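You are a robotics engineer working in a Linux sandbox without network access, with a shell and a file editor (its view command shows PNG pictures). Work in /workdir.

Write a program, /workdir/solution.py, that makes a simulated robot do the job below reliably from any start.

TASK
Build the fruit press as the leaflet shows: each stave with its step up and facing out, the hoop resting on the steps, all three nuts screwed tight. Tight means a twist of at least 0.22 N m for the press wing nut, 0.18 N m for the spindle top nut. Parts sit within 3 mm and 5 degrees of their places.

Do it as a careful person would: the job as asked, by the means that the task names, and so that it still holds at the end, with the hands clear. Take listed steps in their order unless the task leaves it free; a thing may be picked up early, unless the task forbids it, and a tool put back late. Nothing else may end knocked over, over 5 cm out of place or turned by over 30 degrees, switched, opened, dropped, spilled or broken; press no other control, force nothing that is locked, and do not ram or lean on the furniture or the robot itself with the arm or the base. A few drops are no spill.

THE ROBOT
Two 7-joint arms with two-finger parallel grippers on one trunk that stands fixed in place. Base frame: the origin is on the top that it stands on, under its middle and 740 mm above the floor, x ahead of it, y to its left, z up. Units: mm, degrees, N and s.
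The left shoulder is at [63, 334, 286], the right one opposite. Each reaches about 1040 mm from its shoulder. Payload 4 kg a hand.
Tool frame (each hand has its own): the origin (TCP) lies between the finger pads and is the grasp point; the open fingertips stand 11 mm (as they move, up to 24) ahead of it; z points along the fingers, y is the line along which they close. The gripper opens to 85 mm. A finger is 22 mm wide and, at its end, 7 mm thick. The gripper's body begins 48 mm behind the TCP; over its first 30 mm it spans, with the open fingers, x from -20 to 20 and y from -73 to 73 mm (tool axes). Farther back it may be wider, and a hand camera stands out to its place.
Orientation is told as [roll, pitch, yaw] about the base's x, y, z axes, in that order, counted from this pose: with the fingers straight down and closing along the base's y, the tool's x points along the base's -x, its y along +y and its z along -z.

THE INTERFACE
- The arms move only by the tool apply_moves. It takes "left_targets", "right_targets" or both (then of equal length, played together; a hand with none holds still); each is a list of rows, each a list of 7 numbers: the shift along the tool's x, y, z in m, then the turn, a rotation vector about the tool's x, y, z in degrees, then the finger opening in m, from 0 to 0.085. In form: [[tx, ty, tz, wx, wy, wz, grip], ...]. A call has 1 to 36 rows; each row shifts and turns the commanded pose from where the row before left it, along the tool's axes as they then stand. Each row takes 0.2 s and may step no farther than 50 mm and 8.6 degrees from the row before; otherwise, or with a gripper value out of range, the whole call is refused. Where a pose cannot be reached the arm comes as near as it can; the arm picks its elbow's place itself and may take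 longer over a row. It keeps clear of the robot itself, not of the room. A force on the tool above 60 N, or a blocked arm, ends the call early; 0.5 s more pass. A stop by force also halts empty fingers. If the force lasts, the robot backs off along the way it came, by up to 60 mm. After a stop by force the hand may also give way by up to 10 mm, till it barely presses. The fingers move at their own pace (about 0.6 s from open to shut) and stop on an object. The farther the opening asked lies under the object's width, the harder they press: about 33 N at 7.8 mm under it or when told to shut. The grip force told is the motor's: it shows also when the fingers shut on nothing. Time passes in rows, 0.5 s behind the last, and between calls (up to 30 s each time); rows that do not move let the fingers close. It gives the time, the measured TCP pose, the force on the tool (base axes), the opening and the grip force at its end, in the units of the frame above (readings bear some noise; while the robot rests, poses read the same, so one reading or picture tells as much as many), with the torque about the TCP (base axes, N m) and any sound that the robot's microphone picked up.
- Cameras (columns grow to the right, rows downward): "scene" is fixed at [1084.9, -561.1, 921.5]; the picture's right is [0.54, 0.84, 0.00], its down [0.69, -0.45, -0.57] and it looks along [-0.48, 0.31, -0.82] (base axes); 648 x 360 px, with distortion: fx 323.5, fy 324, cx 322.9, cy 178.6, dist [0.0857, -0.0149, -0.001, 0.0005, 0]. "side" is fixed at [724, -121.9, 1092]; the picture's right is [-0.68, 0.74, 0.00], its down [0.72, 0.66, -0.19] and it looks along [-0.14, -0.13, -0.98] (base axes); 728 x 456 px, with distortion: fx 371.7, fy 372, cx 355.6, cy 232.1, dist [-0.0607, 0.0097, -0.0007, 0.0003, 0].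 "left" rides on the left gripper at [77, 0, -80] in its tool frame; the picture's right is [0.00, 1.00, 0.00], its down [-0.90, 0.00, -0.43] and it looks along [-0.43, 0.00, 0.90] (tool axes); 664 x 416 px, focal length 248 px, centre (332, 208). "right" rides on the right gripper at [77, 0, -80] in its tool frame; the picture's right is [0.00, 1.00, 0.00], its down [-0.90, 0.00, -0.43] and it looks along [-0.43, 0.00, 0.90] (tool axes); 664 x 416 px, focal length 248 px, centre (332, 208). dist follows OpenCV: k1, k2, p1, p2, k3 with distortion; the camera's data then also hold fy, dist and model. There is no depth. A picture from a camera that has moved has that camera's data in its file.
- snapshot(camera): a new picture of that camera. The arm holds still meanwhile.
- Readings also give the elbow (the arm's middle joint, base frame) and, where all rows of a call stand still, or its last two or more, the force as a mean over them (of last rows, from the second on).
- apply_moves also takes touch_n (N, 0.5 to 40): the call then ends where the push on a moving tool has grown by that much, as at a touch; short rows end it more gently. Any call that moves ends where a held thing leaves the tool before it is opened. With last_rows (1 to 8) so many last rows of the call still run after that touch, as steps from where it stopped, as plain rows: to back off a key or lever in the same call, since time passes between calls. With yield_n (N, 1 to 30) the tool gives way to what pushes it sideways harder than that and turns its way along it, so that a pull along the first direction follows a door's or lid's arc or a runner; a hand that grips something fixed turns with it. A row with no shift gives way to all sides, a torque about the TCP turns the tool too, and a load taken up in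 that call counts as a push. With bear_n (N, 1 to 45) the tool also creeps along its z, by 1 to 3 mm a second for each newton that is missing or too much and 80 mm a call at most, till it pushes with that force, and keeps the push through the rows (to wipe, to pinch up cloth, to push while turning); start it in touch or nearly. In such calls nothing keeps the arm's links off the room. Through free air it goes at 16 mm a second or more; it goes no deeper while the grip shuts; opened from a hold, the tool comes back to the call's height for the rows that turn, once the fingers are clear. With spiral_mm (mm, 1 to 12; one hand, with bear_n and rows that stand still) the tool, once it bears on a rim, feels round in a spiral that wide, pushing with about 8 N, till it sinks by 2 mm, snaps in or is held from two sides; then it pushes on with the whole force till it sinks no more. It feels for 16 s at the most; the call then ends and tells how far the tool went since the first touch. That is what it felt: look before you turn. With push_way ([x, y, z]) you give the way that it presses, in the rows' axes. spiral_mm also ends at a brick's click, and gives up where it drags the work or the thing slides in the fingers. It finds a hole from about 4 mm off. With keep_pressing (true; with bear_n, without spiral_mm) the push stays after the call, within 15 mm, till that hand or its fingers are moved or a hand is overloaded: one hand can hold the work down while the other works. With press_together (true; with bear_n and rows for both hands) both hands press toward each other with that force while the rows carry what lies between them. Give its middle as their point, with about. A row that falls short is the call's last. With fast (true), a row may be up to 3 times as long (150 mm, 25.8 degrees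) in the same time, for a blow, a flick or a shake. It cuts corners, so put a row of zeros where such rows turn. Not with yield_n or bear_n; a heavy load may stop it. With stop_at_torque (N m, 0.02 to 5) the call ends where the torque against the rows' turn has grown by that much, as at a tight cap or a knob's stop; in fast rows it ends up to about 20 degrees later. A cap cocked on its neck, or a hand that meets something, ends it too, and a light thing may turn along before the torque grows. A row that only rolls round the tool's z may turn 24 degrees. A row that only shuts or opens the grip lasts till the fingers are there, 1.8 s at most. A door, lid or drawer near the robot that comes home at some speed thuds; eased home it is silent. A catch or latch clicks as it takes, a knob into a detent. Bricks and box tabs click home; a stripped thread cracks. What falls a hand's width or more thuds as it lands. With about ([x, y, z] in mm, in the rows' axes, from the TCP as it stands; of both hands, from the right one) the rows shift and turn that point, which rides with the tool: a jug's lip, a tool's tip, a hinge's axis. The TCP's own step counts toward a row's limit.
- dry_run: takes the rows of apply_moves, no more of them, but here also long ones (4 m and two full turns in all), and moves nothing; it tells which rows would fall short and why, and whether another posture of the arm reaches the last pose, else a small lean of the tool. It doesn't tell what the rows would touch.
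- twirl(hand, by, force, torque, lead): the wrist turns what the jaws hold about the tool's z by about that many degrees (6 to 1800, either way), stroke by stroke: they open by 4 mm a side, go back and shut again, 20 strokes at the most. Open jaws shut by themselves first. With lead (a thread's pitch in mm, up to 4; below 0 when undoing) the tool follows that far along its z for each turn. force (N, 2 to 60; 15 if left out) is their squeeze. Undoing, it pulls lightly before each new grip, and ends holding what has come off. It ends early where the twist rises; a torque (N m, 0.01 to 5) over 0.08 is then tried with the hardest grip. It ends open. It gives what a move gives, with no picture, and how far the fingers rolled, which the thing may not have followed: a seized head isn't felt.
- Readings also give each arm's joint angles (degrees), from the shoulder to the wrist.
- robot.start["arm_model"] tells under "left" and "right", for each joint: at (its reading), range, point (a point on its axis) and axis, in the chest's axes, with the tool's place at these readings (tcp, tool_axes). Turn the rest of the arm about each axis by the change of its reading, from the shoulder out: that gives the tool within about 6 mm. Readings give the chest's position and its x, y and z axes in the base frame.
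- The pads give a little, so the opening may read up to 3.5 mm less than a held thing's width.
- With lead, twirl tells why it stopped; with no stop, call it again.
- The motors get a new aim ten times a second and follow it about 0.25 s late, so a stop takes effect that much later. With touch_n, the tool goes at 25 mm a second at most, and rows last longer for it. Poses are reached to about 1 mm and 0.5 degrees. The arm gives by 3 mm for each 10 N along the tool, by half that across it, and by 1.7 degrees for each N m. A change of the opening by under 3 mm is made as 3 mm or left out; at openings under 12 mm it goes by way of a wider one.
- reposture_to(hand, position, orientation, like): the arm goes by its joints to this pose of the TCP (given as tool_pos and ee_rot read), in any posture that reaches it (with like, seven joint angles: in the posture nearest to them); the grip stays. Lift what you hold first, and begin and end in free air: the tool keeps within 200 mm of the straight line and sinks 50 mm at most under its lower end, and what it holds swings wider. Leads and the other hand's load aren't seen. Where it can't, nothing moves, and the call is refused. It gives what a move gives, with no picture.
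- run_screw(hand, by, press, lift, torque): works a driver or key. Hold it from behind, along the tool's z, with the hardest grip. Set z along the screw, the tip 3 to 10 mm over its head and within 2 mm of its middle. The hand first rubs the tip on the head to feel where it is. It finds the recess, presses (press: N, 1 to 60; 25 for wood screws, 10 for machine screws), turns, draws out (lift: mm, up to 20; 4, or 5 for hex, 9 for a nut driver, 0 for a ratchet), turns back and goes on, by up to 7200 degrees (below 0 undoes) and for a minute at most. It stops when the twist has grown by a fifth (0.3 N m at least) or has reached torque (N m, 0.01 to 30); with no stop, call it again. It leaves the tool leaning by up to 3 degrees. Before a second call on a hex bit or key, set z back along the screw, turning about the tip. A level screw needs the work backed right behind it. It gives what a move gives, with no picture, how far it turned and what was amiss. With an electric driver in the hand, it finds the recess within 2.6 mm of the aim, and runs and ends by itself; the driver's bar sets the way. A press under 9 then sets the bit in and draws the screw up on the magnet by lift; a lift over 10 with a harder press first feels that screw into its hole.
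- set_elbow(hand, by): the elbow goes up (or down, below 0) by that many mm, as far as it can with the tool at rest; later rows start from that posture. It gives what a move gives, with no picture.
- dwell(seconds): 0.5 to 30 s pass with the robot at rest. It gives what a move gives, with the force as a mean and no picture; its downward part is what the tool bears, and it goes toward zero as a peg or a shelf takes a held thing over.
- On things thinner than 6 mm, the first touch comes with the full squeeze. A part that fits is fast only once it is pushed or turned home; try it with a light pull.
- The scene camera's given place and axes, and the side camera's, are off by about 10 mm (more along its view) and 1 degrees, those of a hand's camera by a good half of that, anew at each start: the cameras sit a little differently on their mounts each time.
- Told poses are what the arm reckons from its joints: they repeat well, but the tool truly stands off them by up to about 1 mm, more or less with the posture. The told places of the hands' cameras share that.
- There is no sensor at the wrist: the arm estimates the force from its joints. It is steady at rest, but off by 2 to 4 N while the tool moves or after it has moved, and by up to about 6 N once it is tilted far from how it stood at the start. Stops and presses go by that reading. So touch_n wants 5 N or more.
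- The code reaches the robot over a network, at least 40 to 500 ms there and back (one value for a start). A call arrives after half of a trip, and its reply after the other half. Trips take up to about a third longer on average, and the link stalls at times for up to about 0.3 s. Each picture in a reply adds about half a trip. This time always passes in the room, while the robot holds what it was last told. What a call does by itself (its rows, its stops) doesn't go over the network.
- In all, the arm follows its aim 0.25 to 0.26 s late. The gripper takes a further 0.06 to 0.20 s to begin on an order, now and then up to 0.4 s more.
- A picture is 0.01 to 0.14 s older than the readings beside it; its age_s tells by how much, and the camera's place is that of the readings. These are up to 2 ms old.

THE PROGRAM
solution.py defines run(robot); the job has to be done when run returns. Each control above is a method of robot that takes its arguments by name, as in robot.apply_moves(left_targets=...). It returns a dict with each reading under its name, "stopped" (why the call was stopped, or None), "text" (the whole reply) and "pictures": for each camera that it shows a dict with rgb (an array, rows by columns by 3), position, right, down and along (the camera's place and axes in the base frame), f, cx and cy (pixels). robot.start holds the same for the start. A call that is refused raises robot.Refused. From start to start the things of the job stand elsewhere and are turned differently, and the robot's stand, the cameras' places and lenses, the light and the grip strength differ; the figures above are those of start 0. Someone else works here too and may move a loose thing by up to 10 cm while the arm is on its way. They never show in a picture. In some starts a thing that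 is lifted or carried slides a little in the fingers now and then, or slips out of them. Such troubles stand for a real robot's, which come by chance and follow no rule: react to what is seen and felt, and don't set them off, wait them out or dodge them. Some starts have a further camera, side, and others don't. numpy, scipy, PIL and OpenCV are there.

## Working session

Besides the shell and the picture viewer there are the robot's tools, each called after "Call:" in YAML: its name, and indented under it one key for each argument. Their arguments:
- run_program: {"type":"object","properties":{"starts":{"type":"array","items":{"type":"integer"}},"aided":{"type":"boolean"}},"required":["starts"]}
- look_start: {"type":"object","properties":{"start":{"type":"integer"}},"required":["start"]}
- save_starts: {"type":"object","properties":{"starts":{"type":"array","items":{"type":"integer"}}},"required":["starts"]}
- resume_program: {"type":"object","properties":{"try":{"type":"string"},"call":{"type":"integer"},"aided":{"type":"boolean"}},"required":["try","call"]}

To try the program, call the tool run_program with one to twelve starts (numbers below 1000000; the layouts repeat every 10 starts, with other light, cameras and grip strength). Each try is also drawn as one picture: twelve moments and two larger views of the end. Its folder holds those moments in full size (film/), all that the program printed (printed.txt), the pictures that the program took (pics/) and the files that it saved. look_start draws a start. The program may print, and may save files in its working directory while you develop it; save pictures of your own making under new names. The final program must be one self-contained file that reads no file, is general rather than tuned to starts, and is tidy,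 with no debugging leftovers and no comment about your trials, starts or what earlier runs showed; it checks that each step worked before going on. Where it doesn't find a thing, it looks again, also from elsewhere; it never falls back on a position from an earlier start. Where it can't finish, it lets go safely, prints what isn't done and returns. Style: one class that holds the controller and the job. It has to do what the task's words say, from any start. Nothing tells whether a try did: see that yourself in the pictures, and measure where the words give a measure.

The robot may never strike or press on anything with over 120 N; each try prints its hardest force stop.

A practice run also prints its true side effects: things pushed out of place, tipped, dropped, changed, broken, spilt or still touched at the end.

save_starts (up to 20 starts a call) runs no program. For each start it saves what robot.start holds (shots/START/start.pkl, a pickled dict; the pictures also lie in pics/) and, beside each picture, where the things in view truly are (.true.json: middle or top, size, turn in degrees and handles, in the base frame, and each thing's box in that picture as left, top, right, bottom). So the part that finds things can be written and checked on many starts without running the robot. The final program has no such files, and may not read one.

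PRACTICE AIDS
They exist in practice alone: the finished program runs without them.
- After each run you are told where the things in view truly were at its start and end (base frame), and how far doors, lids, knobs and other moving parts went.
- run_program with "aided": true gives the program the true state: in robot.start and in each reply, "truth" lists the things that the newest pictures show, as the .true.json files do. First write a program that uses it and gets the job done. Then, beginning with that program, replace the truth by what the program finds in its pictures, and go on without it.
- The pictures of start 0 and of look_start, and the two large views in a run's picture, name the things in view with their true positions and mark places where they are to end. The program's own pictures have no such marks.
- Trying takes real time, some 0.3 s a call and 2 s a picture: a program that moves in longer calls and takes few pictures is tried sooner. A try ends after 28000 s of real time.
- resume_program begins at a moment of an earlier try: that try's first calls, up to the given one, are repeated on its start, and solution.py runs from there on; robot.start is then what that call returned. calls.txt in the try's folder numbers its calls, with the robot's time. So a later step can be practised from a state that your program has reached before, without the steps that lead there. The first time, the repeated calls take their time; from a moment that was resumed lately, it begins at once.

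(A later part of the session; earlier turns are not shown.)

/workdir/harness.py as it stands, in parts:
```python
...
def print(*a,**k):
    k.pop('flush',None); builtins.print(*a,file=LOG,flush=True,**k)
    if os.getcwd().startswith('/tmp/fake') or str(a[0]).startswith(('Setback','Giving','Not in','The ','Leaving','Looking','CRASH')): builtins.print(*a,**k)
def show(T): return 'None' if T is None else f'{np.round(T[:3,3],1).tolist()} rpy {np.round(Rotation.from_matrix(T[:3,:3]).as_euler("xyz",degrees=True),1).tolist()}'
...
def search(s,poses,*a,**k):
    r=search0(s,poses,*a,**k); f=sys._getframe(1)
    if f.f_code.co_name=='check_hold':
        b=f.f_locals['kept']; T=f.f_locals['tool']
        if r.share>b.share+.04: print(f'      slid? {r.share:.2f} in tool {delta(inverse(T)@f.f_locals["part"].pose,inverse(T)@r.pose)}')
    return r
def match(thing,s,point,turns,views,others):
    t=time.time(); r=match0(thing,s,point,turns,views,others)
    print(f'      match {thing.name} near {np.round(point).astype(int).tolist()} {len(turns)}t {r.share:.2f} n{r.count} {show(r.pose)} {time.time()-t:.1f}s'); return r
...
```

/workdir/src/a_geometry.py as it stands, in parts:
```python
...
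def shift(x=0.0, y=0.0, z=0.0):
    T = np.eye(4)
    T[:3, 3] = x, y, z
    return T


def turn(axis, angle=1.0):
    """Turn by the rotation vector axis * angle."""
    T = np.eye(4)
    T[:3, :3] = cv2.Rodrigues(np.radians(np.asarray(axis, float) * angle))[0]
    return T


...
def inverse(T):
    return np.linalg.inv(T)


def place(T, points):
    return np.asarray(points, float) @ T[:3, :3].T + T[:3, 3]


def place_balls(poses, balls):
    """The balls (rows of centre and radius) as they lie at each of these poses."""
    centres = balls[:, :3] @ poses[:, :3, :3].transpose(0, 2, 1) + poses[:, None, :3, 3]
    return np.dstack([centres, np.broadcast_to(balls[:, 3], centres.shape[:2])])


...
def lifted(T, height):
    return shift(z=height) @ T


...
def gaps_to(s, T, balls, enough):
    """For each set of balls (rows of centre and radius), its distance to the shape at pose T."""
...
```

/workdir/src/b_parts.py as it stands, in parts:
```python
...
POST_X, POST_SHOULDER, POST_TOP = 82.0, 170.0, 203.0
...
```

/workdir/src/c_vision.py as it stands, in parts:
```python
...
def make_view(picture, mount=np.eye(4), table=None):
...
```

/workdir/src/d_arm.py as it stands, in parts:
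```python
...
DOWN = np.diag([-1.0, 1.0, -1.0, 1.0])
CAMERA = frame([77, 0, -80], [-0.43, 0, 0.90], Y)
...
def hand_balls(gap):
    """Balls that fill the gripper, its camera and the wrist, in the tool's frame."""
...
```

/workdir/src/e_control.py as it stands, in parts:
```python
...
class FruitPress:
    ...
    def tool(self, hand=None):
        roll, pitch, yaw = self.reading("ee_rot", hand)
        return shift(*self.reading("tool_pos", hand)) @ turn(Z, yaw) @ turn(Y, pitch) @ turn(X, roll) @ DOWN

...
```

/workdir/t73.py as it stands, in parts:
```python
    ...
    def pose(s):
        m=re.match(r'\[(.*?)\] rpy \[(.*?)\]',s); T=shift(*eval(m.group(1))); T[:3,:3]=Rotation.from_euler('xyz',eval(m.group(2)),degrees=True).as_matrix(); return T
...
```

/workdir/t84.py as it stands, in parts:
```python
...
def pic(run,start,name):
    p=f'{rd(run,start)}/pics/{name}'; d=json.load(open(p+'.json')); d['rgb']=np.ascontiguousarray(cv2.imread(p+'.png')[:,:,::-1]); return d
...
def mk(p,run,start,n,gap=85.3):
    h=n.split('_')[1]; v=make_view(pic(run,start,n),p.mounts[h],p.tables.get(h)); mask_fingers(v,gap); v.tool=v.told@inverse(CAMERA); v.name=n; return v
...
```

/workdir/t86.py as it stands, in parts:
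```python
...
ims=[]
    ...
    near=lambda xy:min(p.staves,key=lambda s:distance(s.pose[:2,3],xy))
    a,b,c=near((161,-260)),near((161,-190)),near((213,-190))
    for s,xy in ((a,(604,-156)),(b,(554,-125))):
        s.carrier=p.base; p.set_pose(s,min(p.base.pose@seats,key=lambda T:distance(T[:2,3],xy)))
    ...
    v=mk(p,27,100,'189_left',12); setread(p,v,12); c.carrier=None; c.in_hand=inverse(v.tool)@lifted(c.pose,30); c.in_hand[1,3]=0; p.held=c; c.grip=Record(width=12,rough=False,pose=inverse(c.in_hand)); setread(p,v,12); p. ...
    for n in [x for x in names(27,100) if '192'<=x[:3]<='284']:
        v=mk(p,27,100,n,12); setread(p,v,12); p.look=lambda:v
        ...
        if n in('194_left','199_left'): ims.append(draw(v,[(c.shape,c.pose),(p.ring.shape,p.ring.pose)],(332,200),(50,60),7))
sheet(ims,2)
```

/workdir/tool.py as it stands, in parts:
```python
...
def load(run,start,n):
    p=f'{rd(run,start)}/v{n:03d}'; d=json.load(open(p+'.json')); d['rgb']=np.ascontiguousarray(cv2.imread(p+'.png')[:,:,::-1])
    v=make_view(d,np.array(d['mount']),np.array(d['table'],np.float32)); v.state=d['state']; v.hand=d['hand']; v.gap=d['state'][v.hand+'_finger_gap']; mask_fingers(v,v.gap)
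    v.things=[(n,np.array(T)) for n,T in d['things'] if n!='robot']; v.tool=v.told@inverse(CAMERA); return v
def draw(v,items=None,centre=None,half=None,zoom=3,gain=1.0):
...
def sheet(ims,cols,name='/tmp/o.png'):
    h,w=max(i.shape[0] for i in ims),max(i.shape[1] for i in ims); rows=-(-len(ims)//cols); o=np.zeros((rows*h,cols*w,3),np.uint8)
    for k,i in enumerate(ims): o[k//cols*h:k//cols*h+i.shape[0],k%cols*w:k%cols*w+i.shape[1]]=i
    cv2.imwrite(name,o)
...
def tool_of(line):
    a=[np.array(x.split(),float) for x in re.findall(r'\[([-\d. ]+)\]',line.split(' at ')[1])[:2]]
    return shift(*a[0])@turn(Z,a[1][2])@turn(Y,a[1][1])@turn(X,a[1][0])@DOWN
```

View /tmp/o.png

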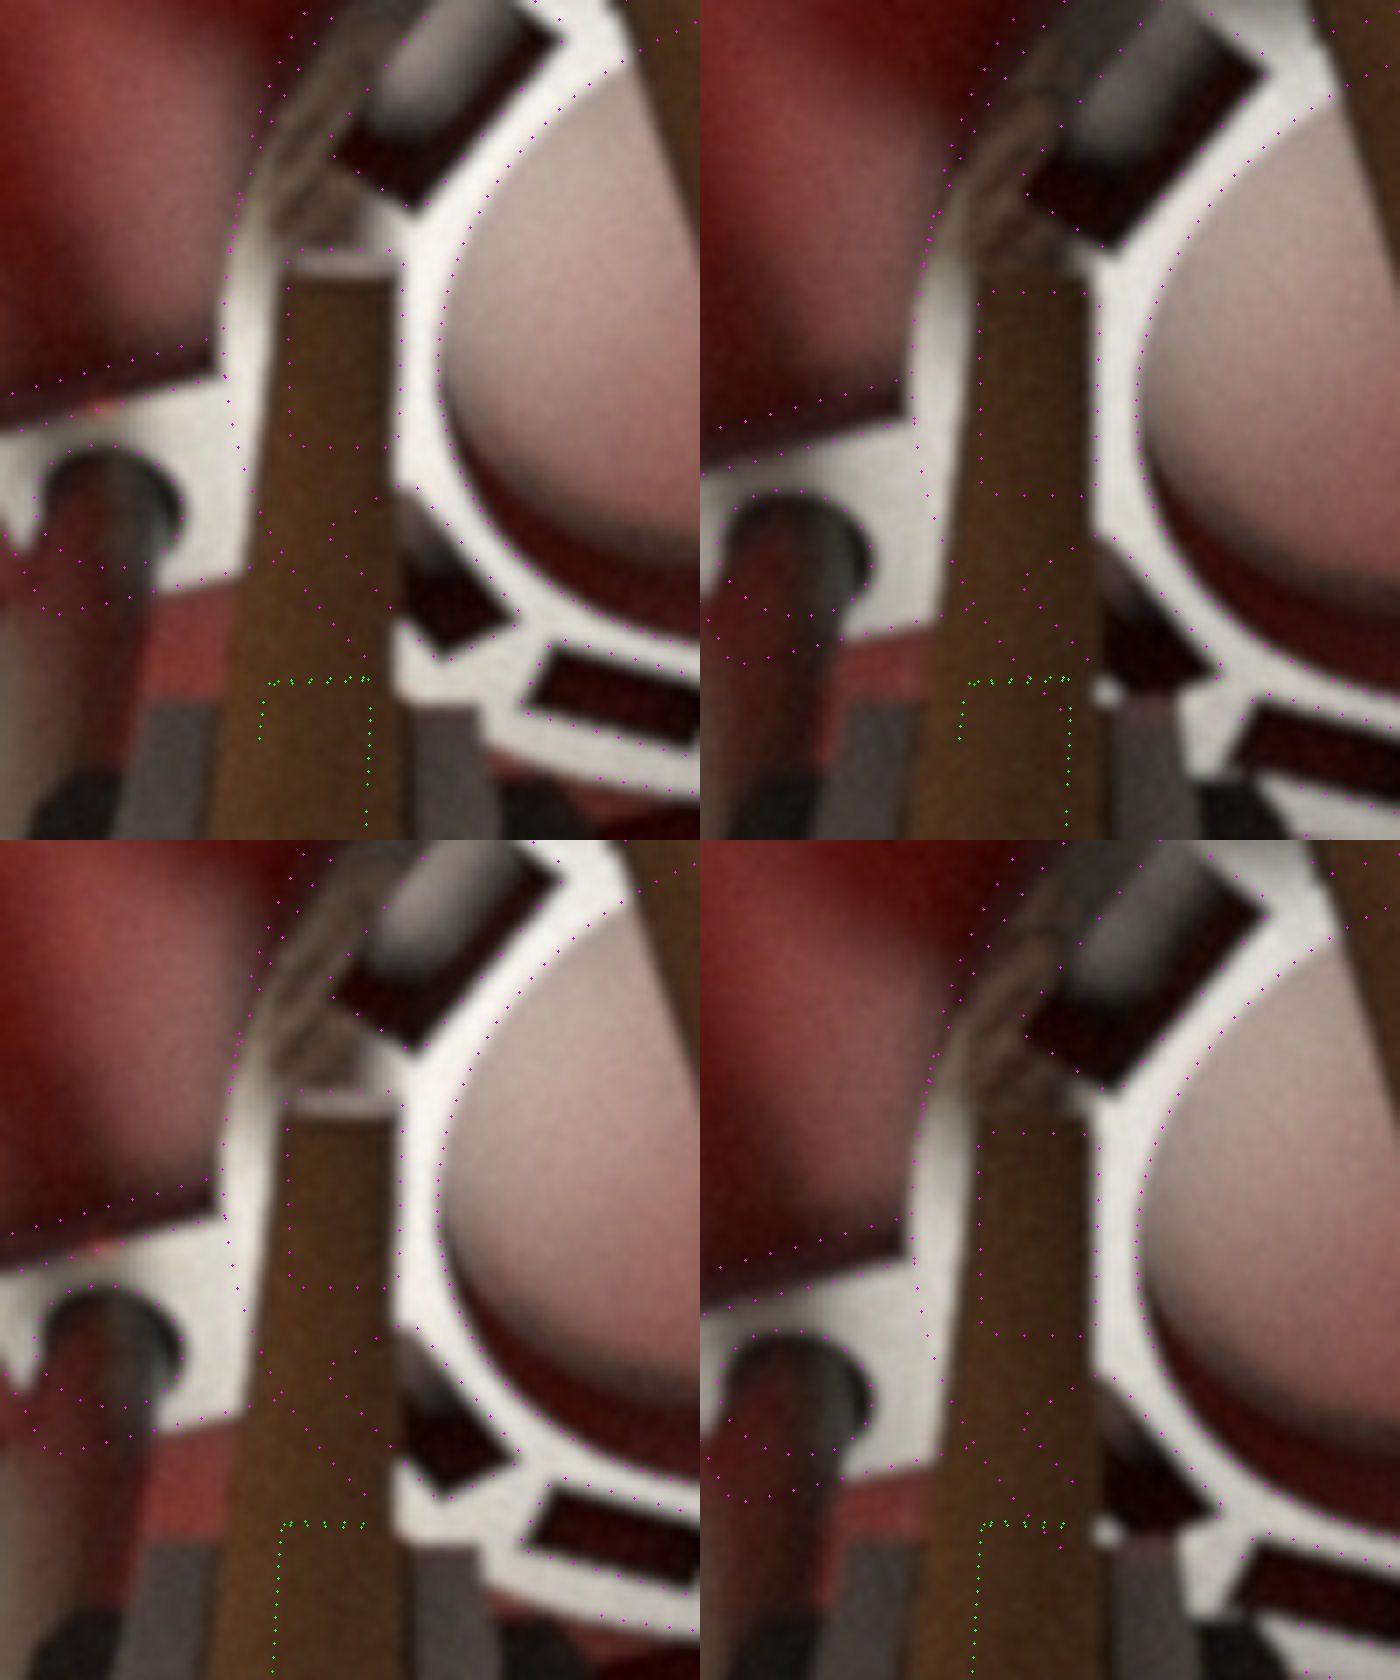

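```bash
cd /workdir && export OMP_NUM_THREADS=1 && python - <<'E'
s=open('t86.py').read()
s=s.replace("near((213,-190))\n","near(mk(p,27,100,'189_left').tool[:2,3]); print(show(mk(p,27,100,'189_left').tool@DOWN),show(mk(p,27,100,'185_left').tool@DOWN))\n").replace("<='284'","<='245'")
s=s.replace("    for n in [x","    ims.append(draw(v,[(c.shape,c.pose)],(332,260),(50,60),7)); print(' after lift',show(inverse(c.grip.pose)@inverse(c.in_hand)),show(c.grip.pose@DOWN))\n    for n in [x").replace("sheet(ims,2)","sheet([cv2.resize(i,None,fx=.7,fy=.7) for i in ims],3)")
open('t86.py','w').write(s)
E
python t86.py | cut -c1-170
```

```text
untrimmed
[162.2, -189.8, 120.4] rpy [0.4, -8.0, 1.4] [161.8, -190.1, 144.9] rpy [-0.1, -8.2, -0.2]
 stave [553.8, -126.0, 30.0] rpy [0.0, 0.0, -175.1]
 after lift [-0.1, 0.0, -3.2] rpy [-0.3, -24.5, -0.3] [392.5, -23.1, 60.8] rpy [0.4, -8.0, 176.5]
   192_left True off [52.9, -282.3, -22.3] rpy [-0.7, -24.3, 111.2] hand [-0.1, 0.0, -3.2] rpy [-0.3, -24.5, -0.3] base [559.1, -173.6, 0.0] rpy [0.0, 0.0, 4.6]
   194_left True off [50.4, -281.0, -112.4] rpy [-0.5, -24.5, 111.3] hand [-0.1, 0.0, -3.2] rpy [-0.3, -24.5, -0.3] base [559.3, -173.2, 0.0] rpy [0.0, 0.0, 4.4]Traceback (most recent call last):
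  File "/workdir/t86.py", line 25, in <module>
    ok=p.align(c); off=inverse(p.base.pose@c.seat)@c.pose
  File "src", line 2044, in align
RuntimeError: it has swung too far in the fingers
```

View /tmp/o.png

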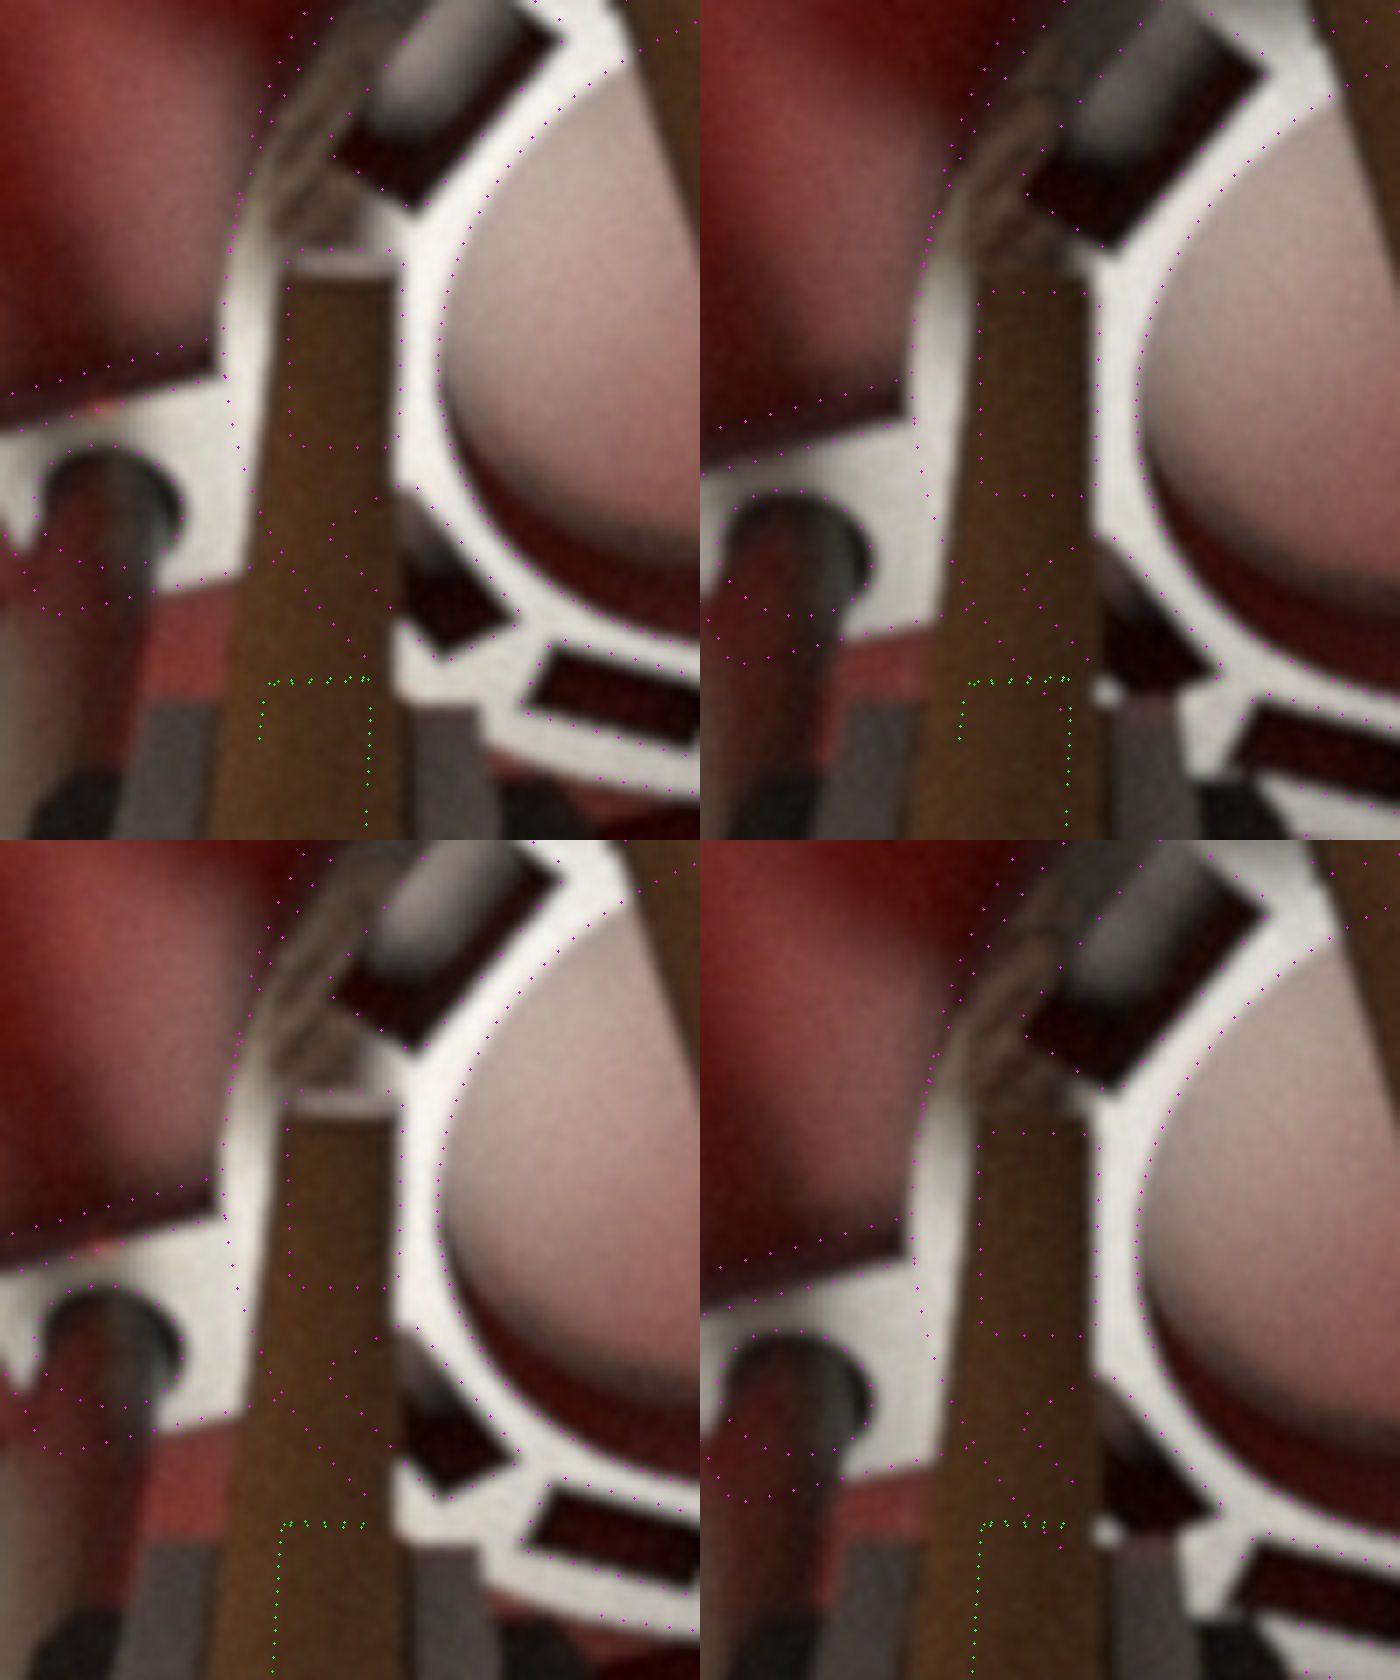

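```bash
cd /workdir && export OMP_NUM_THREADS=1 && sed -i 's/near((161,-260)),near((161,-190))/near((161,-260)),near((213,-190))/' t86.py && python t86.py | cut -c1-170
```

```text
untrimmed
[162.2, -189.8, 120.4] rpy [0.4, -8.0, 1.4] [161.8, -190.1, 144.9] rpy [-0.1, -8.2, -0.2]
 stave [162.2, -189.5, 8.0] rpy [0.4, -0.1, 1.6]
 after lift [-0.0, 0.0, -0.7] rpy [0.2, 0.0, -0.0] [0.2, -0.0, 82.4] rpy [0.0, -7.8, -0.1]
   192_left True off [0.7, 1.4, 114.6] rpy [0.2, -0.3, -0.0] hand [0.1, 0.1, -1.0] rpy [0.2, 0.0, 0.1] base [559.2, -173.3, 0.0] rpy [0.0, 0.0, 4.7]
   194_left True off [-1.6, -0.6, 25.1] rpy [0.3, -0.1, 0.1] hand [0.2, 0.0, -1.2] rpy [0.5, 0.0, 0.1] base [559.4, -173.7, 0.0] rpy [0.0, 0.0, 4.7]
   199_left True off [-1.7, -0.1, 15.6] rpy [-0.4, 0.0, 0.1] hand [0.3, -0.0, -1.2] rpy [0.3, 0.0, 0.2] base [559.3, -174.1, 0.0] rpy [0.0, 0.0, 4.8]
   203_left True off [-1.6, 0.3, 15.4] rpy [0.1, -0.1, 0.2] hand [0.4, -0.0, -1.3] rpy [0.3, 0.0, 0.3] base [559.2, -173.9, 0.0] rpy [0.0, 0.0, 4.8]
   207_left True off [-0.1, -0.6, 15.2] rpy [0.1, -0.1, 0.3] hand [0.5, -0.0, -1.4] rpy [0.4, 0.1, 0.3] base [559.3, -173.7, 0.0] rpy [0.0, 0.0, 4.7]
   211_left True off [-1.7, 1.5, 15.5] rpy [-0.3, -0.1, 0.4] hand [0.5, 0.1, -1.4] rpy [0.0, 0.1, 0.5] base [559.1, -174.1, 0.0] rpy [0.0, 0.0, 4.8]
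   216_left True off [-2.5, 0.5, 15.2] rpy [0.3, -0.2, -0.1] hand [0.7, 0.0, -1.4] rpy [0.2, 0.1, 0.6] base [559.2, -173.9, 0.0] rpy [0.0, 0.0, 4.8]
   220_left True off [-1.2, -1.3, 15.2] rpy [0.1, -0.0, -0.0] hand [0.7, -0.0, -1.5] rpy [0.5, 0.1, 0.5] base [559.4, -173.5, 0.0] rpy [0.0, 0.0, 4.7]
   224_left True off [-0.4, 1.0, 15.1] rpy [-0.1, -0.0, 0.1] hand [0.8, 0.0, -1.5] rpy [0.2, 0.1, 0.7] base [559.1, -174.3, 0.0] rpy [0.0, 0.0, 4.8]
   228_left True off [-1.0, 3.7, 15.0] rpy [0.3, -0.3, 0.4] hand [0.9, 0.1, -1.5] rpy [0.3, 0.1, 0.8] base [559.0, -174.1, 0.0] rpy [0.0, 0.0, 4.6]
   233_left True off [-2.8, 1.4, 14.9] rpy [-0.3, -0.0, 0.4] hand [1.1, 0.1, -1.6] rpy [0.2, 0.1, 0.9] base [559.2, -173.9, 0.0] rpy [0.0, 0.0, 4.7]
   237_left True off [-3.3, -0.1, 14.8] rpy [0.2, -0.2, -0.2] hand [1.3, -0.0, -1.8] rpy [0.3, 0.1, 0.8] base [559.1, -174.1, 0.0] rpy [0.0, 0.0, 4.8]
   241_left True off [-3.3, -1.7, 14.8] rpy [-0.1, -0.1, 0.4] hand [1.3, -0.0, -1.9] rpy [0.5, 0.1, 0.9] base [559.0, -173.9, 0.0] rpy [0.0, 0.0, 4.7]
   245_left True off [-0.5, -1.7, 14.9] rpy [0.5, -0.2, -0.1] hand [1.4, 0.0, -1.8] rpy [0.5, 0.1, 0.9] base [559.4, -173.6, 0.0] rpy [0.0, 0.0, 4.7]
trimmed
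[162.2, -189.8, 120.4] rpy [0.4, -8.0, 1.4] [161.8, -190.1, 144.9] rpy [-0.1, -8.2, -0.2]
 stave [163.1, -189.6, 8.0] rpy [0.4, -0.2, 1.4]
 after lift [-0.1, 0.1, -0.9] rpy [0.1, 0.0, -0.0] [-0.7, -0.1, 82.4] rpy [0.1, -7.8, 0.1]
   192_left True off [0.1, 1.5, 114.1] rpy [0.2, -0.3, -0.0] hand [-0.3, 0.2, -1.4] rpy [0.2, 0.0, 0.1] base [558.7, -174.7, 0.0] rpy [0.0, 0.0, 4.6]
   194_left True off [-1.9, -0.5, 24.6] rpy [0.3, -0.2, -0.2] hand [-0.2, 0.2, -1.6] rpy [0.5, 0.0, 0.1] base [559.0, -174.5, 0.0] rpy [0.0, 0.0, 4.8]
   199_left True off [-1.7, -0.2, 15.0] rpy [-0.4, -0.0, -0.0] hand [-0.1, 0.1, -1.7] rpy [0.3, 0.0, 0.2] base [559.1, -174.6, 0.0] rpy [0.0, 0.0, 4.8]
   203_left True off [-1.7, 0.3, 14.9] rpy [0.0, -0.1, 0.1] hand [0.0, 0.1, -1.8] rpy [0.3, 0.0, 0.3] base [558.9, -174.6, 0.0] rpy [0.0, 0.0, 4.8]
   207_left True off [-0.3, -0.5, 14.7] rpy [0.1, -0.1, 0.2] hand [0.1, 0.1, -1.8] rpy [0.4, 0.0, 0.4] base [559.0, -174.5, 0.0] rpy [0.0, 0.0, 4.7]
   211_left True off [-1.8, 1.5, 14.9] rpy [-0.3, -0.1, 0.2] hand [0.1, 0.2, -1.9] rpy [0.1, 0.0, 0.5] base [559.0, -174.7, 0.0] rpy [0.0, 0.0, 4.8]
   216_left True off [-2.6, 0.5, 14.6] rpy [0.3, -0.3, -0.1] hand [0.3, 0.2, -2.1] rpy [0.2, 0.1, 0.6] base [558.9, -174.5, 0.0] rpy [0.0, 0.0, 4.7]
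   220_left True off [-1.6, -1.2, 14.6] rpy [0.0, -0.0, -0.2] hand [0.2, 0.1, -2.1] rpy [0.5, 0.1, 0.6] base [558.9, -174.3, 0.0] rpy [0.0, 0.0, 4.8]
   224_left True off [-0.5, 1.0, 14.8] rpy [-0.2, -0.1, -0.0] hand [0.5, 0.2, -1.8] rpy [0.3, 0.1, 0.7] base [558.9, -174.9, 0.0] rpy [0.0, 0.0, 4.8]
   228_left True off [-1.0, 3.6, 14.5] rpy [0.3, -0.3, 0.1] hand [0.5, 0.2, -2.0] rpy [0.3, 0.1, 0.8] base [558.9, -174.6, 0.0] rpy [0.0, 0.0, 4.7]
   233_left True off [-2.9, 1.3, 14.6] rpy [-0.4, -0.1, 0.2] hand [0.7, 0.2, -1.9] rpy [0.2, 0.1, 0.9] base [559.1, -174.4, 0.0] rpy [0.0, 0.0, 4.7]
   237_left True off [-3.3, -0.2, 14.5] rpy [0.2, -0.2, -0.3] hand [0.9, 0.1, -2.1] rpy [0.3, 0.1, 0.9] base [559.0, -174.6, 0.0] rpy [0.0, 0.0, 4.7]
   241_left True off [-3.5, -1.7, 14.5] rpy [-0.1, -0.1, 0.2] hand [0.9, 0.1, -2.1] rpy [0.5, 0.1, 0.9] base [558.7, -174.7, 0.0] rpy [0.0, 0.0, 4.8]
   245_left True off [-0.9, -1.5, 14.6] rpy [0.4, -0.2, -0.2] hand [1.0, 0.1, -2.1] rpy [0.5, 0.1, 0.9] base [559.0, -174.5, 0.0] rpy [0.0, 0.0, 4.8]
```

View /tmp/o.png

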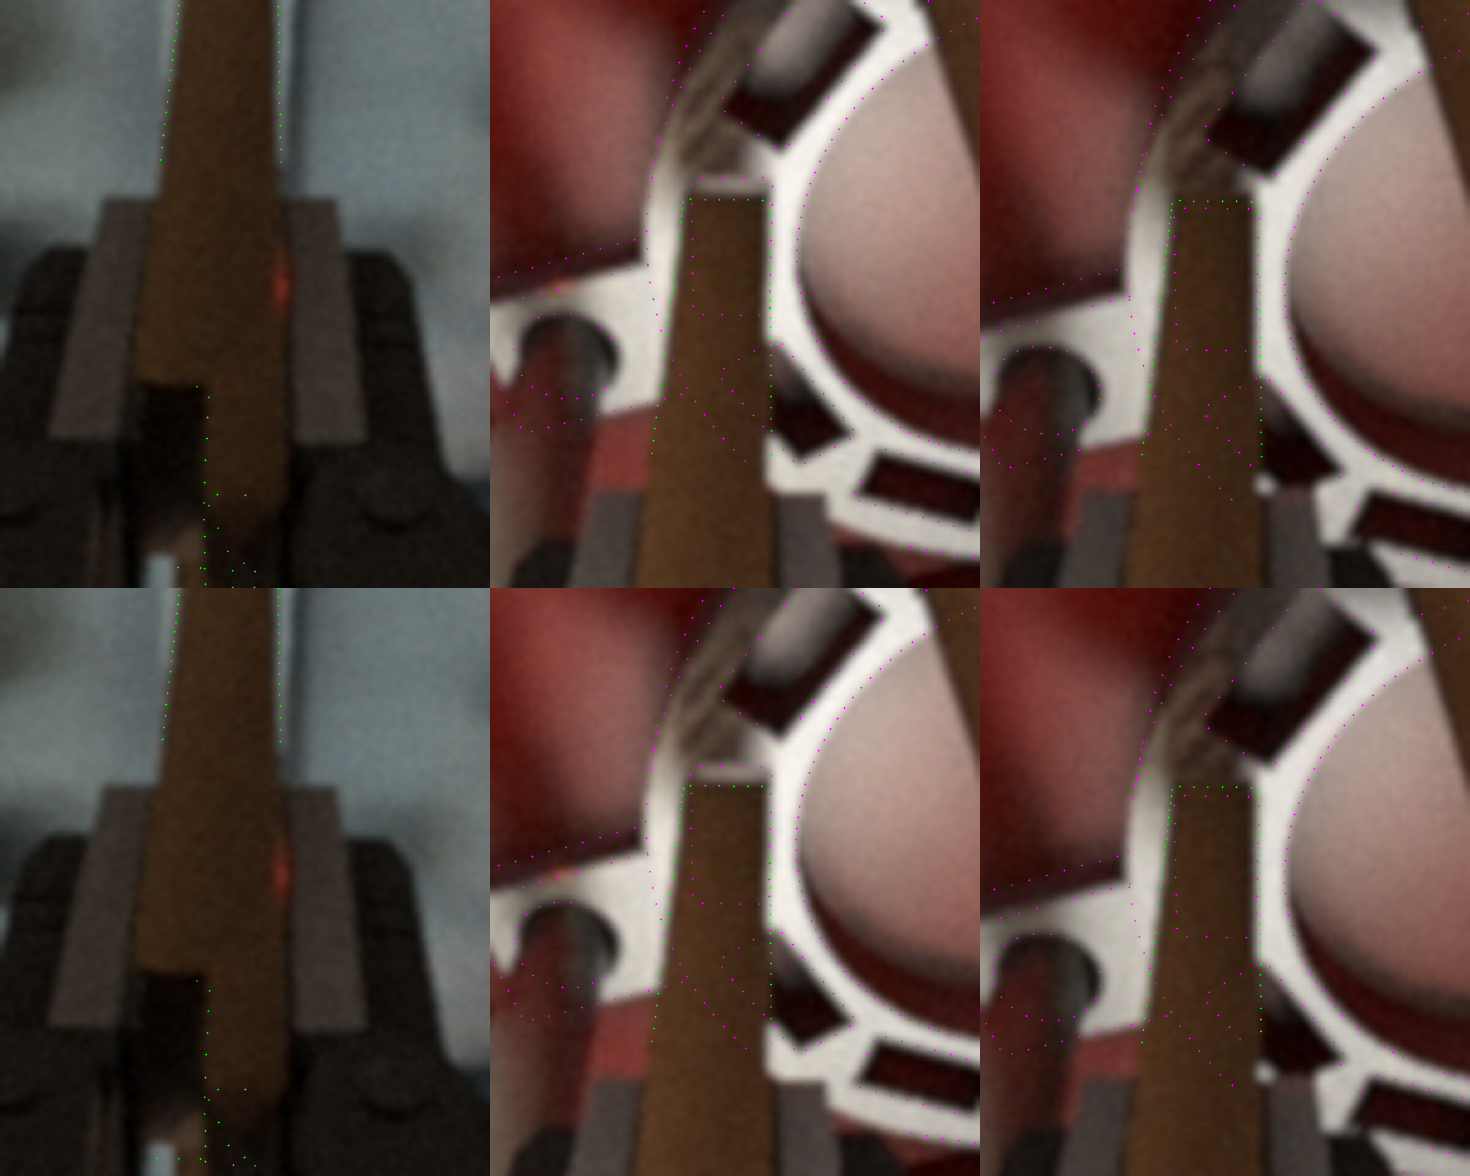

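```bash
cd /workdir && export OMP_NUM_THREADS=1 && sed -n 120,150p src/d_arm.py; sed -n 1,43p src/b_parts.py; cat > t87.py <<'E'
from t84 import *
m0,m1,tables,poses=pickle.load(open('/tmp/s100.pkl','rb'))
B=shift(558.8,-174.6)@turn(Z,4.7); base=TH['base'].shape
for n in ('199_left','203_left','207_left','211_left','216_left','228_left','237_left','241_left','245_left'):
    T=make_view(pic(27,100,n)).told@inverse(CAMERA); T=lifted(T,-7)
    top=place(inverse(T)@B,(-POST_X,0,POST_TOP)); hb=hand_balls(12)
    g=gaps_to(base,B,place_balls(T[None],hb)[0][:,None],30); i=g.argmin()
    g2=gaps_to(base,B,place_balls(lifted(T,-9)[None],hb)[0][:,None],30); j=g2.argmin()
    print(n,T[:3,3],'post top in tool',top,'shoulder',place(inverse(T)@B,(-POST_X,0,POST_SHOULDER)),'gap',g[i].round(1),hb[i],'| at seat',g2[j].round(1),hb[j])
E
python t87.py; ls runs/027_start100/film
```

```text
def hand_balls(gap):
    """Balls that fill the gripper, its camera and the wrist, in the tool's frame."""
    def fill(radius, xs, a, b, count):
        return [(x, y, z, radius) for x in xs for y, z in np.linspace(a, b, count)]

    y, tip = gap / 2, fingertip(gap)
    finger = np.array(
        fill(0.5, (-10.5, 0, 10.5), (y + 0.5, tip - 0.5), (y + 6, tip - 0.5), 2)
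        + fill(3.25, (-7.75, 0, 7.75), (y + 3.25, tip - 3.25), (y + 3.25, tip - 35), 7)
        + fill(3.5, (-7.5, 0, 7.5), (y + 7, tip - 9), (y + 10, tip - 35), 5)
        + fill(7, (-7, 7), (y + 12, tip - 40), (y + 25, tip - 51), 3)
        + fill(7, (-5, 5), (y + 25, tip - 51), (55 + gap / 12, -63 - gap / 3.5), 5)
        + fill(6.5, (-13, 0, 13), (y + 7.6, tip - 44.5), (13, -77), 6)
        + fill(10, (-10, 10), (8, -68), (45, -72), 4)
        + fill(22, (-9, 9), (0, -100), (20, -100), 2))
    body = (fill(43, (0,), (0, -128), (0, -310), 7) + fill(43, (45,), (0, -148), (0, -165), 2)
            + fill(26, (50, 83), (0, -104), (0, -104), 1) + fill(20, (-37,), (0, -98), (0, -118), 2))
    return np.vstack([finger, finger * (1, -1, 1, 1), body])


def outline_balls(s, spacing=7.0):
    """Small balls over a shape's corners, edges and rods."""
    rods = [np.linspace(cone[[0, 1, 2, 6]], cone[[3, 4, 5, 7]], 8)[1:-1] for cone in s.cones if cone[6] < 14]
    points = np.vstack([corners(s), s.edges[:, 0]])
    points = points[np.unique(np.round(points / spacing), axis=0, return_index=True)[1]]
    return np.vstack([np.c_[points, np.full(len(points), 1.0)], *rods])


def mask_fingers(view, gap):
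    """Mark the pixels of a hand camera's view that its own gripper covers."""
    balls = hand_balls(gap)


# ---------------------------------------------------------------- the shapes of the things
#
# Each part's frame has z up as it stands in the finished press, with the origin in its foot.
# The base's x runs from post to post and its spout points along -y.

MAT_TOP, BLOCK_TOP, RAIL_TOP, PAN_FLOOR = 8.0, 18.0, 20.0, 30.0
POST_X, POST_SHOULDER, POST_TOP = 82.0, 170.0, 203.0
RING_HEIGHT, SLOT_RADIUS = 17.0, 50.0
STAVE_HEIGHT, STAVE_STEP = 102.0, 88.0
HOOP_HEIGHT, BAR_HEIGHT = 26.0, 12.0
BEAM_HEIGHT, SQUARE_FOOT, SQUARE_TOP, SPINDLE_TOP = 16.0, 60.5, 71.0, 86.5
THREAD_PITCH = 1.25

# The ring's slots in the order of filling, those away from the spout first. A stave's step looks along its -y.
SLOTS = [turn(Z, angle + 90) @ shift(y=-SLOT_RADIUS) for angle in (18, 90, 162, 54, 126, 198, 270, 342, 234, 306)]
RACK_SLOTS = [shift(x, y, MAT_TOP) for x in range(-104, 105, 52) for y in (-35, 35)]
RACK_REST = shift(0, 107, 53.6)


def base_shape():
    def oval(a, b):
        points = circle(1, 72)
        return points * (a, b) / (np.abs(points) ** 5).sum(axis=1, keepdims=True) ** 0.2

    outer, inner, top = oval(111.5, 82), oval(106.5, 77), 37.9
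    edges = join(prism(outer, 22, top, step=5), rim(inner, top, hole=True, step=5)).edges
    at_spout = (np.abs(edges[:, 0, 0]) < 12) & (edges[:, 0, 1] < 0)
    walls = [[(*p, z) for p in (*outer[[i - 3, i]], *inner[[i - 3, i]]) for z in (0, top)] for i in range(0, 72, 3)]
    floor = [(*p, z) for p in inner[::3] for z in (0, PAN_FLOOR)]
    post = join(rod(7.9, 7.9, PAN_FLOOR, 167, ends=(1,)), rod(3.9, 3.9, 167, 199, ends=()),
                rod(3.9, 2, 199, POST_TOP, ends=()))
    return join(shape(edges[~at_spout], solids=[*walls, floor]), box(20, 22, 24, top - 2, y=-92.5),
                moved(post, shift(POST_X)), moved(post, shift(-POST_X)))


def ring_shape():
    slot = rim(rectangle(24, 12), RING_HEIGHT, hole=True)
    ear = join(box(37.3, 26, 0, 10, x=76.65), rim(circle(8.9, 20, POST_X), 10, hole=True))
    return join(tube(40, 63, 0, RING_HEIGHT), ear, moved(ear, turn(Z, 180)), *[moved(slot, T) for T in SLOTS])


199_left [ 511.4 -160.8  122.2] post top in tool [-38.6 -29.5 -76. ] shoulder [-34.1 -29.2 -43.3] gap 8.6 [-13.  -13.6 -20.    6.5] | at seat 8.6 [-13.  -13.6 -20.    6.5]
203_left [ 511.1 -160.4  122.1] post top in tool [-39.  -28.6 -76.2] shoulder [-34.5 -28.4 -43.5] gap 8.7 [-13.  -13.6 -20.    6.5] | at seat 8.7 [-13.  -13.6 -20.    6.5]
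207_left [ 510.  -161.3  121.9] post top in tool [-38.  -27.6 -76.5] shoulder [-33.4 -27.5 -43.8] gap 7.3 [-13.  -13.6 -20.    6.5] | at seat 7.3 [-13.  -13.6 -20.    6.5]
211_left [ 512.9 -160.8  122.2] post top in tool [-39.1 -30.4 -76. ] shoulder [-34.5 -30.3 -43.4] gap 9.5 [ -7.  -24.5 -21.    7. ] | at seat 9.5 [ -7.  -24.5 -21.    7. ]
216_left [ 511.4 -159.   122. ] post top in tool [-40.9 -27.6 -76.2] shoulder [-36.3 -27.7 -43.5] gap 10.0 [-13.  -13.6 -20.    6.5] | at seat 8.7 [-37.   0. -98.  20.]
228_left [ 514.1 -161.   121.8] post top in tool [-39.7 -30.9 -76.5] shoulder [-35.1 -30.9 -43.8] gap 10.3 [ -7.  -24.5 -21.    7. ] | at seat 10.3 [ -7.  -24.5 -21.    7. ]
237_left [ 511.1 -157.8  121.9] post top in tool [-42.1 -27.  -76.1] shoulder [-37.6 -27.1 -43.4] gap 10.8 [-13.  -13.6 -20.    6.5] | at seat 8.3 [-37.   0. -98.  20.]
241_left [ 509.9 -157.4  121.9] post top in tool [-41.8 -26.7 -75.9] shoulder [-37.3 -26.4 -43.2] gap 10.2 [-13.  -13.6 -20.    6.5] | at seat 8.0 [-37.   0. -98.  20.]
245_left [ 508.9 -159.4  122. ] post top in tool [-40.  -25.3 -76.2] shoulder [-35.5 -25.4 -43.6] gap 8.1 [-13.  -13.6 -20.    6.5] | at seat 6.6 [-37.   0. -98.  20.]
00_0s.png
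01_51s.png
02_147s.png
03_258s.png
04_364s.png
05_507s.png
06_786s.png
07_1113s.png
08_1416s.png
09_1682s.png
10_2112s.png
11_2347s.png
```

```bash
cd /workdir && export OMP_NUM_THREADS=1 && cat > t88.py <<'E'
from tool import *
import re
rows=[]
for d in sorted(glob.glob('runs/02[0-6]_start*')):
    if not os.path.exists(d+'/log.txt'): continue
    last=None; T=None; B=None
    for l in open(d+'/log.txt'):
        m=re.search(r'snap v(\d+)',l)
        if m: last=m.group(1)
        if l.startswith('#') and 'press.press' in l or 'lower.press' in l:
            try: T=tool_of(l)
            except Exception: pass
        m=re.match(r'\s+PRESSED (\w+) to ([-\d.]+)',l)
        if m and T is not None and m.group(1) in('stave','ring','plunger','hoop'):
            B=np.array(dict(json.load(open(f'{d}/v{last}.json'))['things'])['base'])
            for x in (POST_X,-POST_X):
                p=place(inverse(T)@B,(x,0,POST_TOP))
                if np.hypot(*p[:2])<75: rows.append((d[5:],m.group(1),float(m.group(2)),*p))
import pickle; pickle.dump(rows,open('/tmp/posts.pkl','wb'))
for r in sorted(rows,key=lambda r:np.hypot(r[3],r[4])):
    if r[5]<-72 and np.hypot(r[3],r[4])<64: print(r[0],r[1],r[2],np.round(r[3:],1),round(np.hypot(r[3],r[4]),1))
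print(len(rows))
E
python t88.py | head -120
```

```text
021_start42 stave 0.8 [ 33.7  28.5 -78.6] 44.1
022_start57 stave 2.3 [-35.  -29.2 -72.3] 45.6
026_start90 stave -0.5 [-35.9 -28.3 -86.1] 45.7
022_start58 stave -0.2 [-35.7 -29.1 -83.3] 46.1
022_start56 stave -0.9 [ 36.7 -27.9 -86.2] 46.1
021_start43 stave -0.6 [ 35.9  29.1 -78.2] 46.2
023_start66 stave -0.9 [ 36.8 -28.3 -86.7] 46.4
021_start49 stave -0.1 [ 37.  -28.1 -84.5] 46.4
022_start51 stave -1.0 [-36.2 -29.1 -82.5] 46.5
025_start89 stave -0.9 [ 37.7 -27.4 -85.9] 46.6
026_start96 stave -0.3 [ 37.1 -28.1 -86.2] 46.6
026_start92 stave -0.9 [-36.9 -28.6 -78.3] 46.7
022_start52 stave -1.4 [-37.  -28.6 -77.9] 46.7
021_start47 stave -0.1 [ 37.   28.7 -78.3] 46.8
023_start69 stave -0.8 [ 38.3 -26.9 -86.2] 46.8
026_start98 stave -1.0 [-37.  -28.8 -85.8] 46.9
023_start64 stave -0.2 [ 37.2  28.6 -77.6] 47.0
022_start54 stave -0.5 [ 37.4  28.3 -78.6] 47.0
025_start82 stave -0.6 [ 37.3  28.7 -78. ] 47.1
024_start78 stave -0.2 [-38.  -27.8 -78.2] 47.1
025_start89 stave -0.8 [ 36.9  29.3 -85.8] 47.1
021_start40 stave -0.8 [-37.  -29.2 -86. ] 47.2
021_start48 stave -0.5 [-37.1 -29.1 -73.1] 47.2
022_start59 stave -0.7 [-38.2 -28.  -85.4] 47.3
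026_start96 stave -0.4 [ 37.7  28.6 -85.5] 47.3
026_start99 stave -0.4 [ 38.4  27.7 -86.2] 47.4
025_start81 stave -0.1 [ 37.3  29.3 -85.8] 47.4
025_start83 stave -0.1 [ 37.5  29.  -77.7] 47.4
025_start86 stave -0.4 [ 38.5 -27.8 -85.3] 47.4
022_start55 stave -0.3 [ 39.2  26.8 -77.6] 47.5
021_start49 stave -0.2 [-36.5 -30.3 -84.1] 47.5
024_start76 stave -0.5 [ 38.3 -28.1 -86.3] 47.5
025_start85 stave -0.3 [ 37.6  29.  -77.8] 47.5
026_start99 stave -0.4 [ 37.6 -29.2 -86.2] 47.5
021_start49 stave -1.4 [-38.9 -27.3 -85.8] 47.5
023_start65 stave 13.8 [ 38.7  27.7 -72.2] 47.6
022_start56 stave -1.2 [-38.6 -27.8 -85.8] 47.6
025_start86 stave -0.0 [-37.4 -29.5 -86.1] 47.6
022_start59 stave -0.4 [ 38.3 -28.4 -85.5] 47.7
022_start50 stave -0.2 [-37.8 -29.  -86. ] 47.7
025_start84 stave -0.6 [-38.4 -28.4 -77.8] 47.8
021_start41 stave -0.3 [-38.4 -28.5 -86.9] 47.8
024_start71 stave -0.0 [-38.3 -28.7 -86.2] 47.8
026_start91 stave -0.1 [-38.  -29.1 -85.7] 47.8
026_start95 stave -0.6 [-38.6 -28.2 -78. ] 47.8
023_start61 stave -0.6 [-38.8 -28.  -85.8] 47.8
025_start87 stave 0.4 [ 38.7  28.2 -77.3] 47.8
023_start66 stave 0.3 [-38.5 -28.4 -84.8] 47.9
024_start75 stave -0.3 [ 37.5  29.8 -77.5] 47.9
026_start97 stave -0.9 [-38.3 -28.8 -77.7] 48.0
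024_start70 stave -0.7 [-38.5 -28.7 -85.6] 48.1
021_start44 stave -0.4 [-38.2 -29.2 -77.4] 48.1
026_start93 stave -0.5 [-38.3 -29.2 -77.8] 48.1
024_start74 stave -0.2 [ 39.   28.5 -77.5] 48.3
024_start76 stave -0.9 [ 38.9  28.7 -85.8] 48.3
023_start64 stave 13.2 [ 39.8  27.4 -72.1] 48.3
023_start68 stave -0.6 [ 38.   29.9 -78.6] 48.4
023_start69 stave -0.7 [-38.9 -28.9 -85.7] 48.4
023_start67 stave -0.4 [ 39.5  28.1 -77.9] 48.5
023_start62 stave -0.5 [-39.4 -28.4 -79.4] 48.5
023_start60 stave -1.3 [-39.8 -27.9 -83.6] 48.6
026_start94 stave 0.0 [-40.  -27.7 -76.9] 48.7
023_start63 stave -0.9 [-39.  -29.2 -78.3] 48.7
025_start80 stave -0.5 [-39.3 -28.9 -85.6] 48.8
026_start90 stave -0.7 [-40.2 -27.6 -87. ] 48.8
025_start88 stave -0.7 [-38.9 -29.5 -74.5] 48.8
024_start73 stave 0.0 [-39.9 -28.3 -77.5] 48.9
021_start45 stave -0.5 [ 38.5  30.1 -78.1] 48.9
022_start52 stave -1.2 [ 41.  -27.  -87.2] 49.0
024_start77 stave -0.9 [-39.5 -29.2 -77.9] 49.1
021_start44 stave 0.2 [-41.  -27.2 -86.8] 49.2
022_start53 stave -0.1 [ 40.   28.9 -86.3] 49.4
023_start65 stave 0.2 [-40.5  28.4 -84.2] 49.5
024_start71 stave 0.5 [-40.7 -28.3 -86.4] 49.5
023_start62 stave -0.1 [ 39.5 -30.1 -85.6] 49.6
025_start82 stave -0.1 [-41.1  27.8 -86.5] 49.6
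022_start53 stave -2.8 [ 41.   27.9 -76.2] 49.6
026_start95 stave -0.5 [-41.5 -27.3 -86.4] 49.6
023_start65 stave -0.7 [ 40.8  28.2 -86.4] 49.7
022_start54 stave -0.4 [ 40.1  29.4 -85.7] 49.7
022_start56 stave -0.5 [-41.6 -27.2 -86.8] 49.7
025_start80 stave -1.0 [-40.7  28.6 -86.8] 49.7
023_start66 stave -0.3 [-41.5  27.6 -82.8] 49.8
025_start87 stave 0.6 [ 40.7  28.7 -85. ] 49.8
025_start82 stave -1.0 [ 41.3  27.8 -86.5] 49.8
026_start93 stave -0.5 [-40.7 -28.7 -86.2] 49.8
024_start70 stave -0.2 [-41.4 -27.7 -86.7] 49.8
022_start58 stave -0.4 [-41.5 -27.6 -85.9] 49.9
024_start77 stave -0.5 [ 41.3 -27.9 -85.7] 49.9
021_start42 stave -1.0 [ 41.6 -27.5 -86.3] 49.9
021_start47 stave 0.2 [-41.6  27.6 -85.8] 50.0
025_start86 stave -0.2 [-42.2 -26.7 -86.5] 50.0
024_start75 stave -0.3 [ 41.1  28.4 -86.2] 50.0
024_start73 stave -0.6 [-41.5 -28.  -85.4] 50.1
025_start85 stave -0.6 [ 41.   28.8 -85.8] 50.1
022_start59 stave -0.0 [-42.1  27.3 -86.3] 50.1
025_start88 stave 0.4 [-41.7 -27.9 -86.4] 50.1
024_start78 stave 0.0 [-41.6 -28.  -85.8] 50.2
024_start72 stave -0.4 [ 41.4  28.4 -86.4] 50.2
025_start84 stave -0.4 [-42.1 -27.3 -85.6] 50.2
021_start48 stave -0.3 [-42.1 -27.4 -86.9] 50.2
023_start63 stave -0.6 [-41.7 -28.  -85.4] 50.3
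022_start50 stave 0.7 [-41.6  28.2 -86. ] 50.3
023_start68 stave -1.0 [ 40.9  29.3 -84.9] 50.3
025_start80 stave -1.2 [ 42.1  27.5 -86.4] 50.3
024_start74 stave -0.9 [ 41.8  27.9 -86.2] 50.3
022_start55 stave 0.1 [ 42.1  27.6 -85.3] 50.3
023_start63 stave -0.3 [ 41.4 -28.6 -85.8] 50.3
025_start89 stave 0.4 [-42.   27.8 -85.2] 50.3
026_start97 stave -0.7 [-41.3  28.8 -86.5] 50.4
026_start93 stave -0.5 [ 41.3 -28.9 -86.3] 50.4
024_start73 stave 0.2 [ 41.  -29.4 -85.2] 50.4
022_start50 stave 0.5 [-42.4 -27.4 -85.5] 50.5
026_start91 stave -0.3 [-41.7 -28.5 -85.7] 50.5
025_start85 stave -0.1 [-42.1  27.8 -85.9] 50.5
021_start40 stave -0.3 [-41.9 -28.1 -83.7] 50.5
023_start67 stave -0.8 [ 41.8 -28.4 -86.4] 50.5
021_start48 stave 0.3 [-41.7  28.6 -83.2] 50.5
025_start88 stave -0.5 [ 42.3 -27.7 -85.7] 50.6
024_start72 stave -0.2 [-42.1  28.1 -86.7] 50.6Exception ignored on flushing sys.stdout:
BrokenPipeError: [Errno 32] Broken pipe
```

```bash
cd /workdir && python - <<'E'
import cv2,numpy as np
a=cv2.imread('runs/027_start100/film/05_507s.png'); print(a.shape)
b=cv2.imread('runs/027_start100/film/06_786s.png'); c=cv2.imread('runs/027_start100/film/00_0s.png')
def z(im,x,y,w=70,h=80): return cv2.resize(np.clip(im[max(y-h,0):max(y-h,0)+2*h,x-w:x+w]*1.6,0,255).astype(np.uint8),None,fx=4,fy=4,interpolation=cv2.INTER_CUBIC)
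cv2.imwrite('/tmp/a.png',np.hstack([z(a,325,140),z(b,300,70),z(c,175,90)]))
E
```

```text
(400, 640, 3)
```

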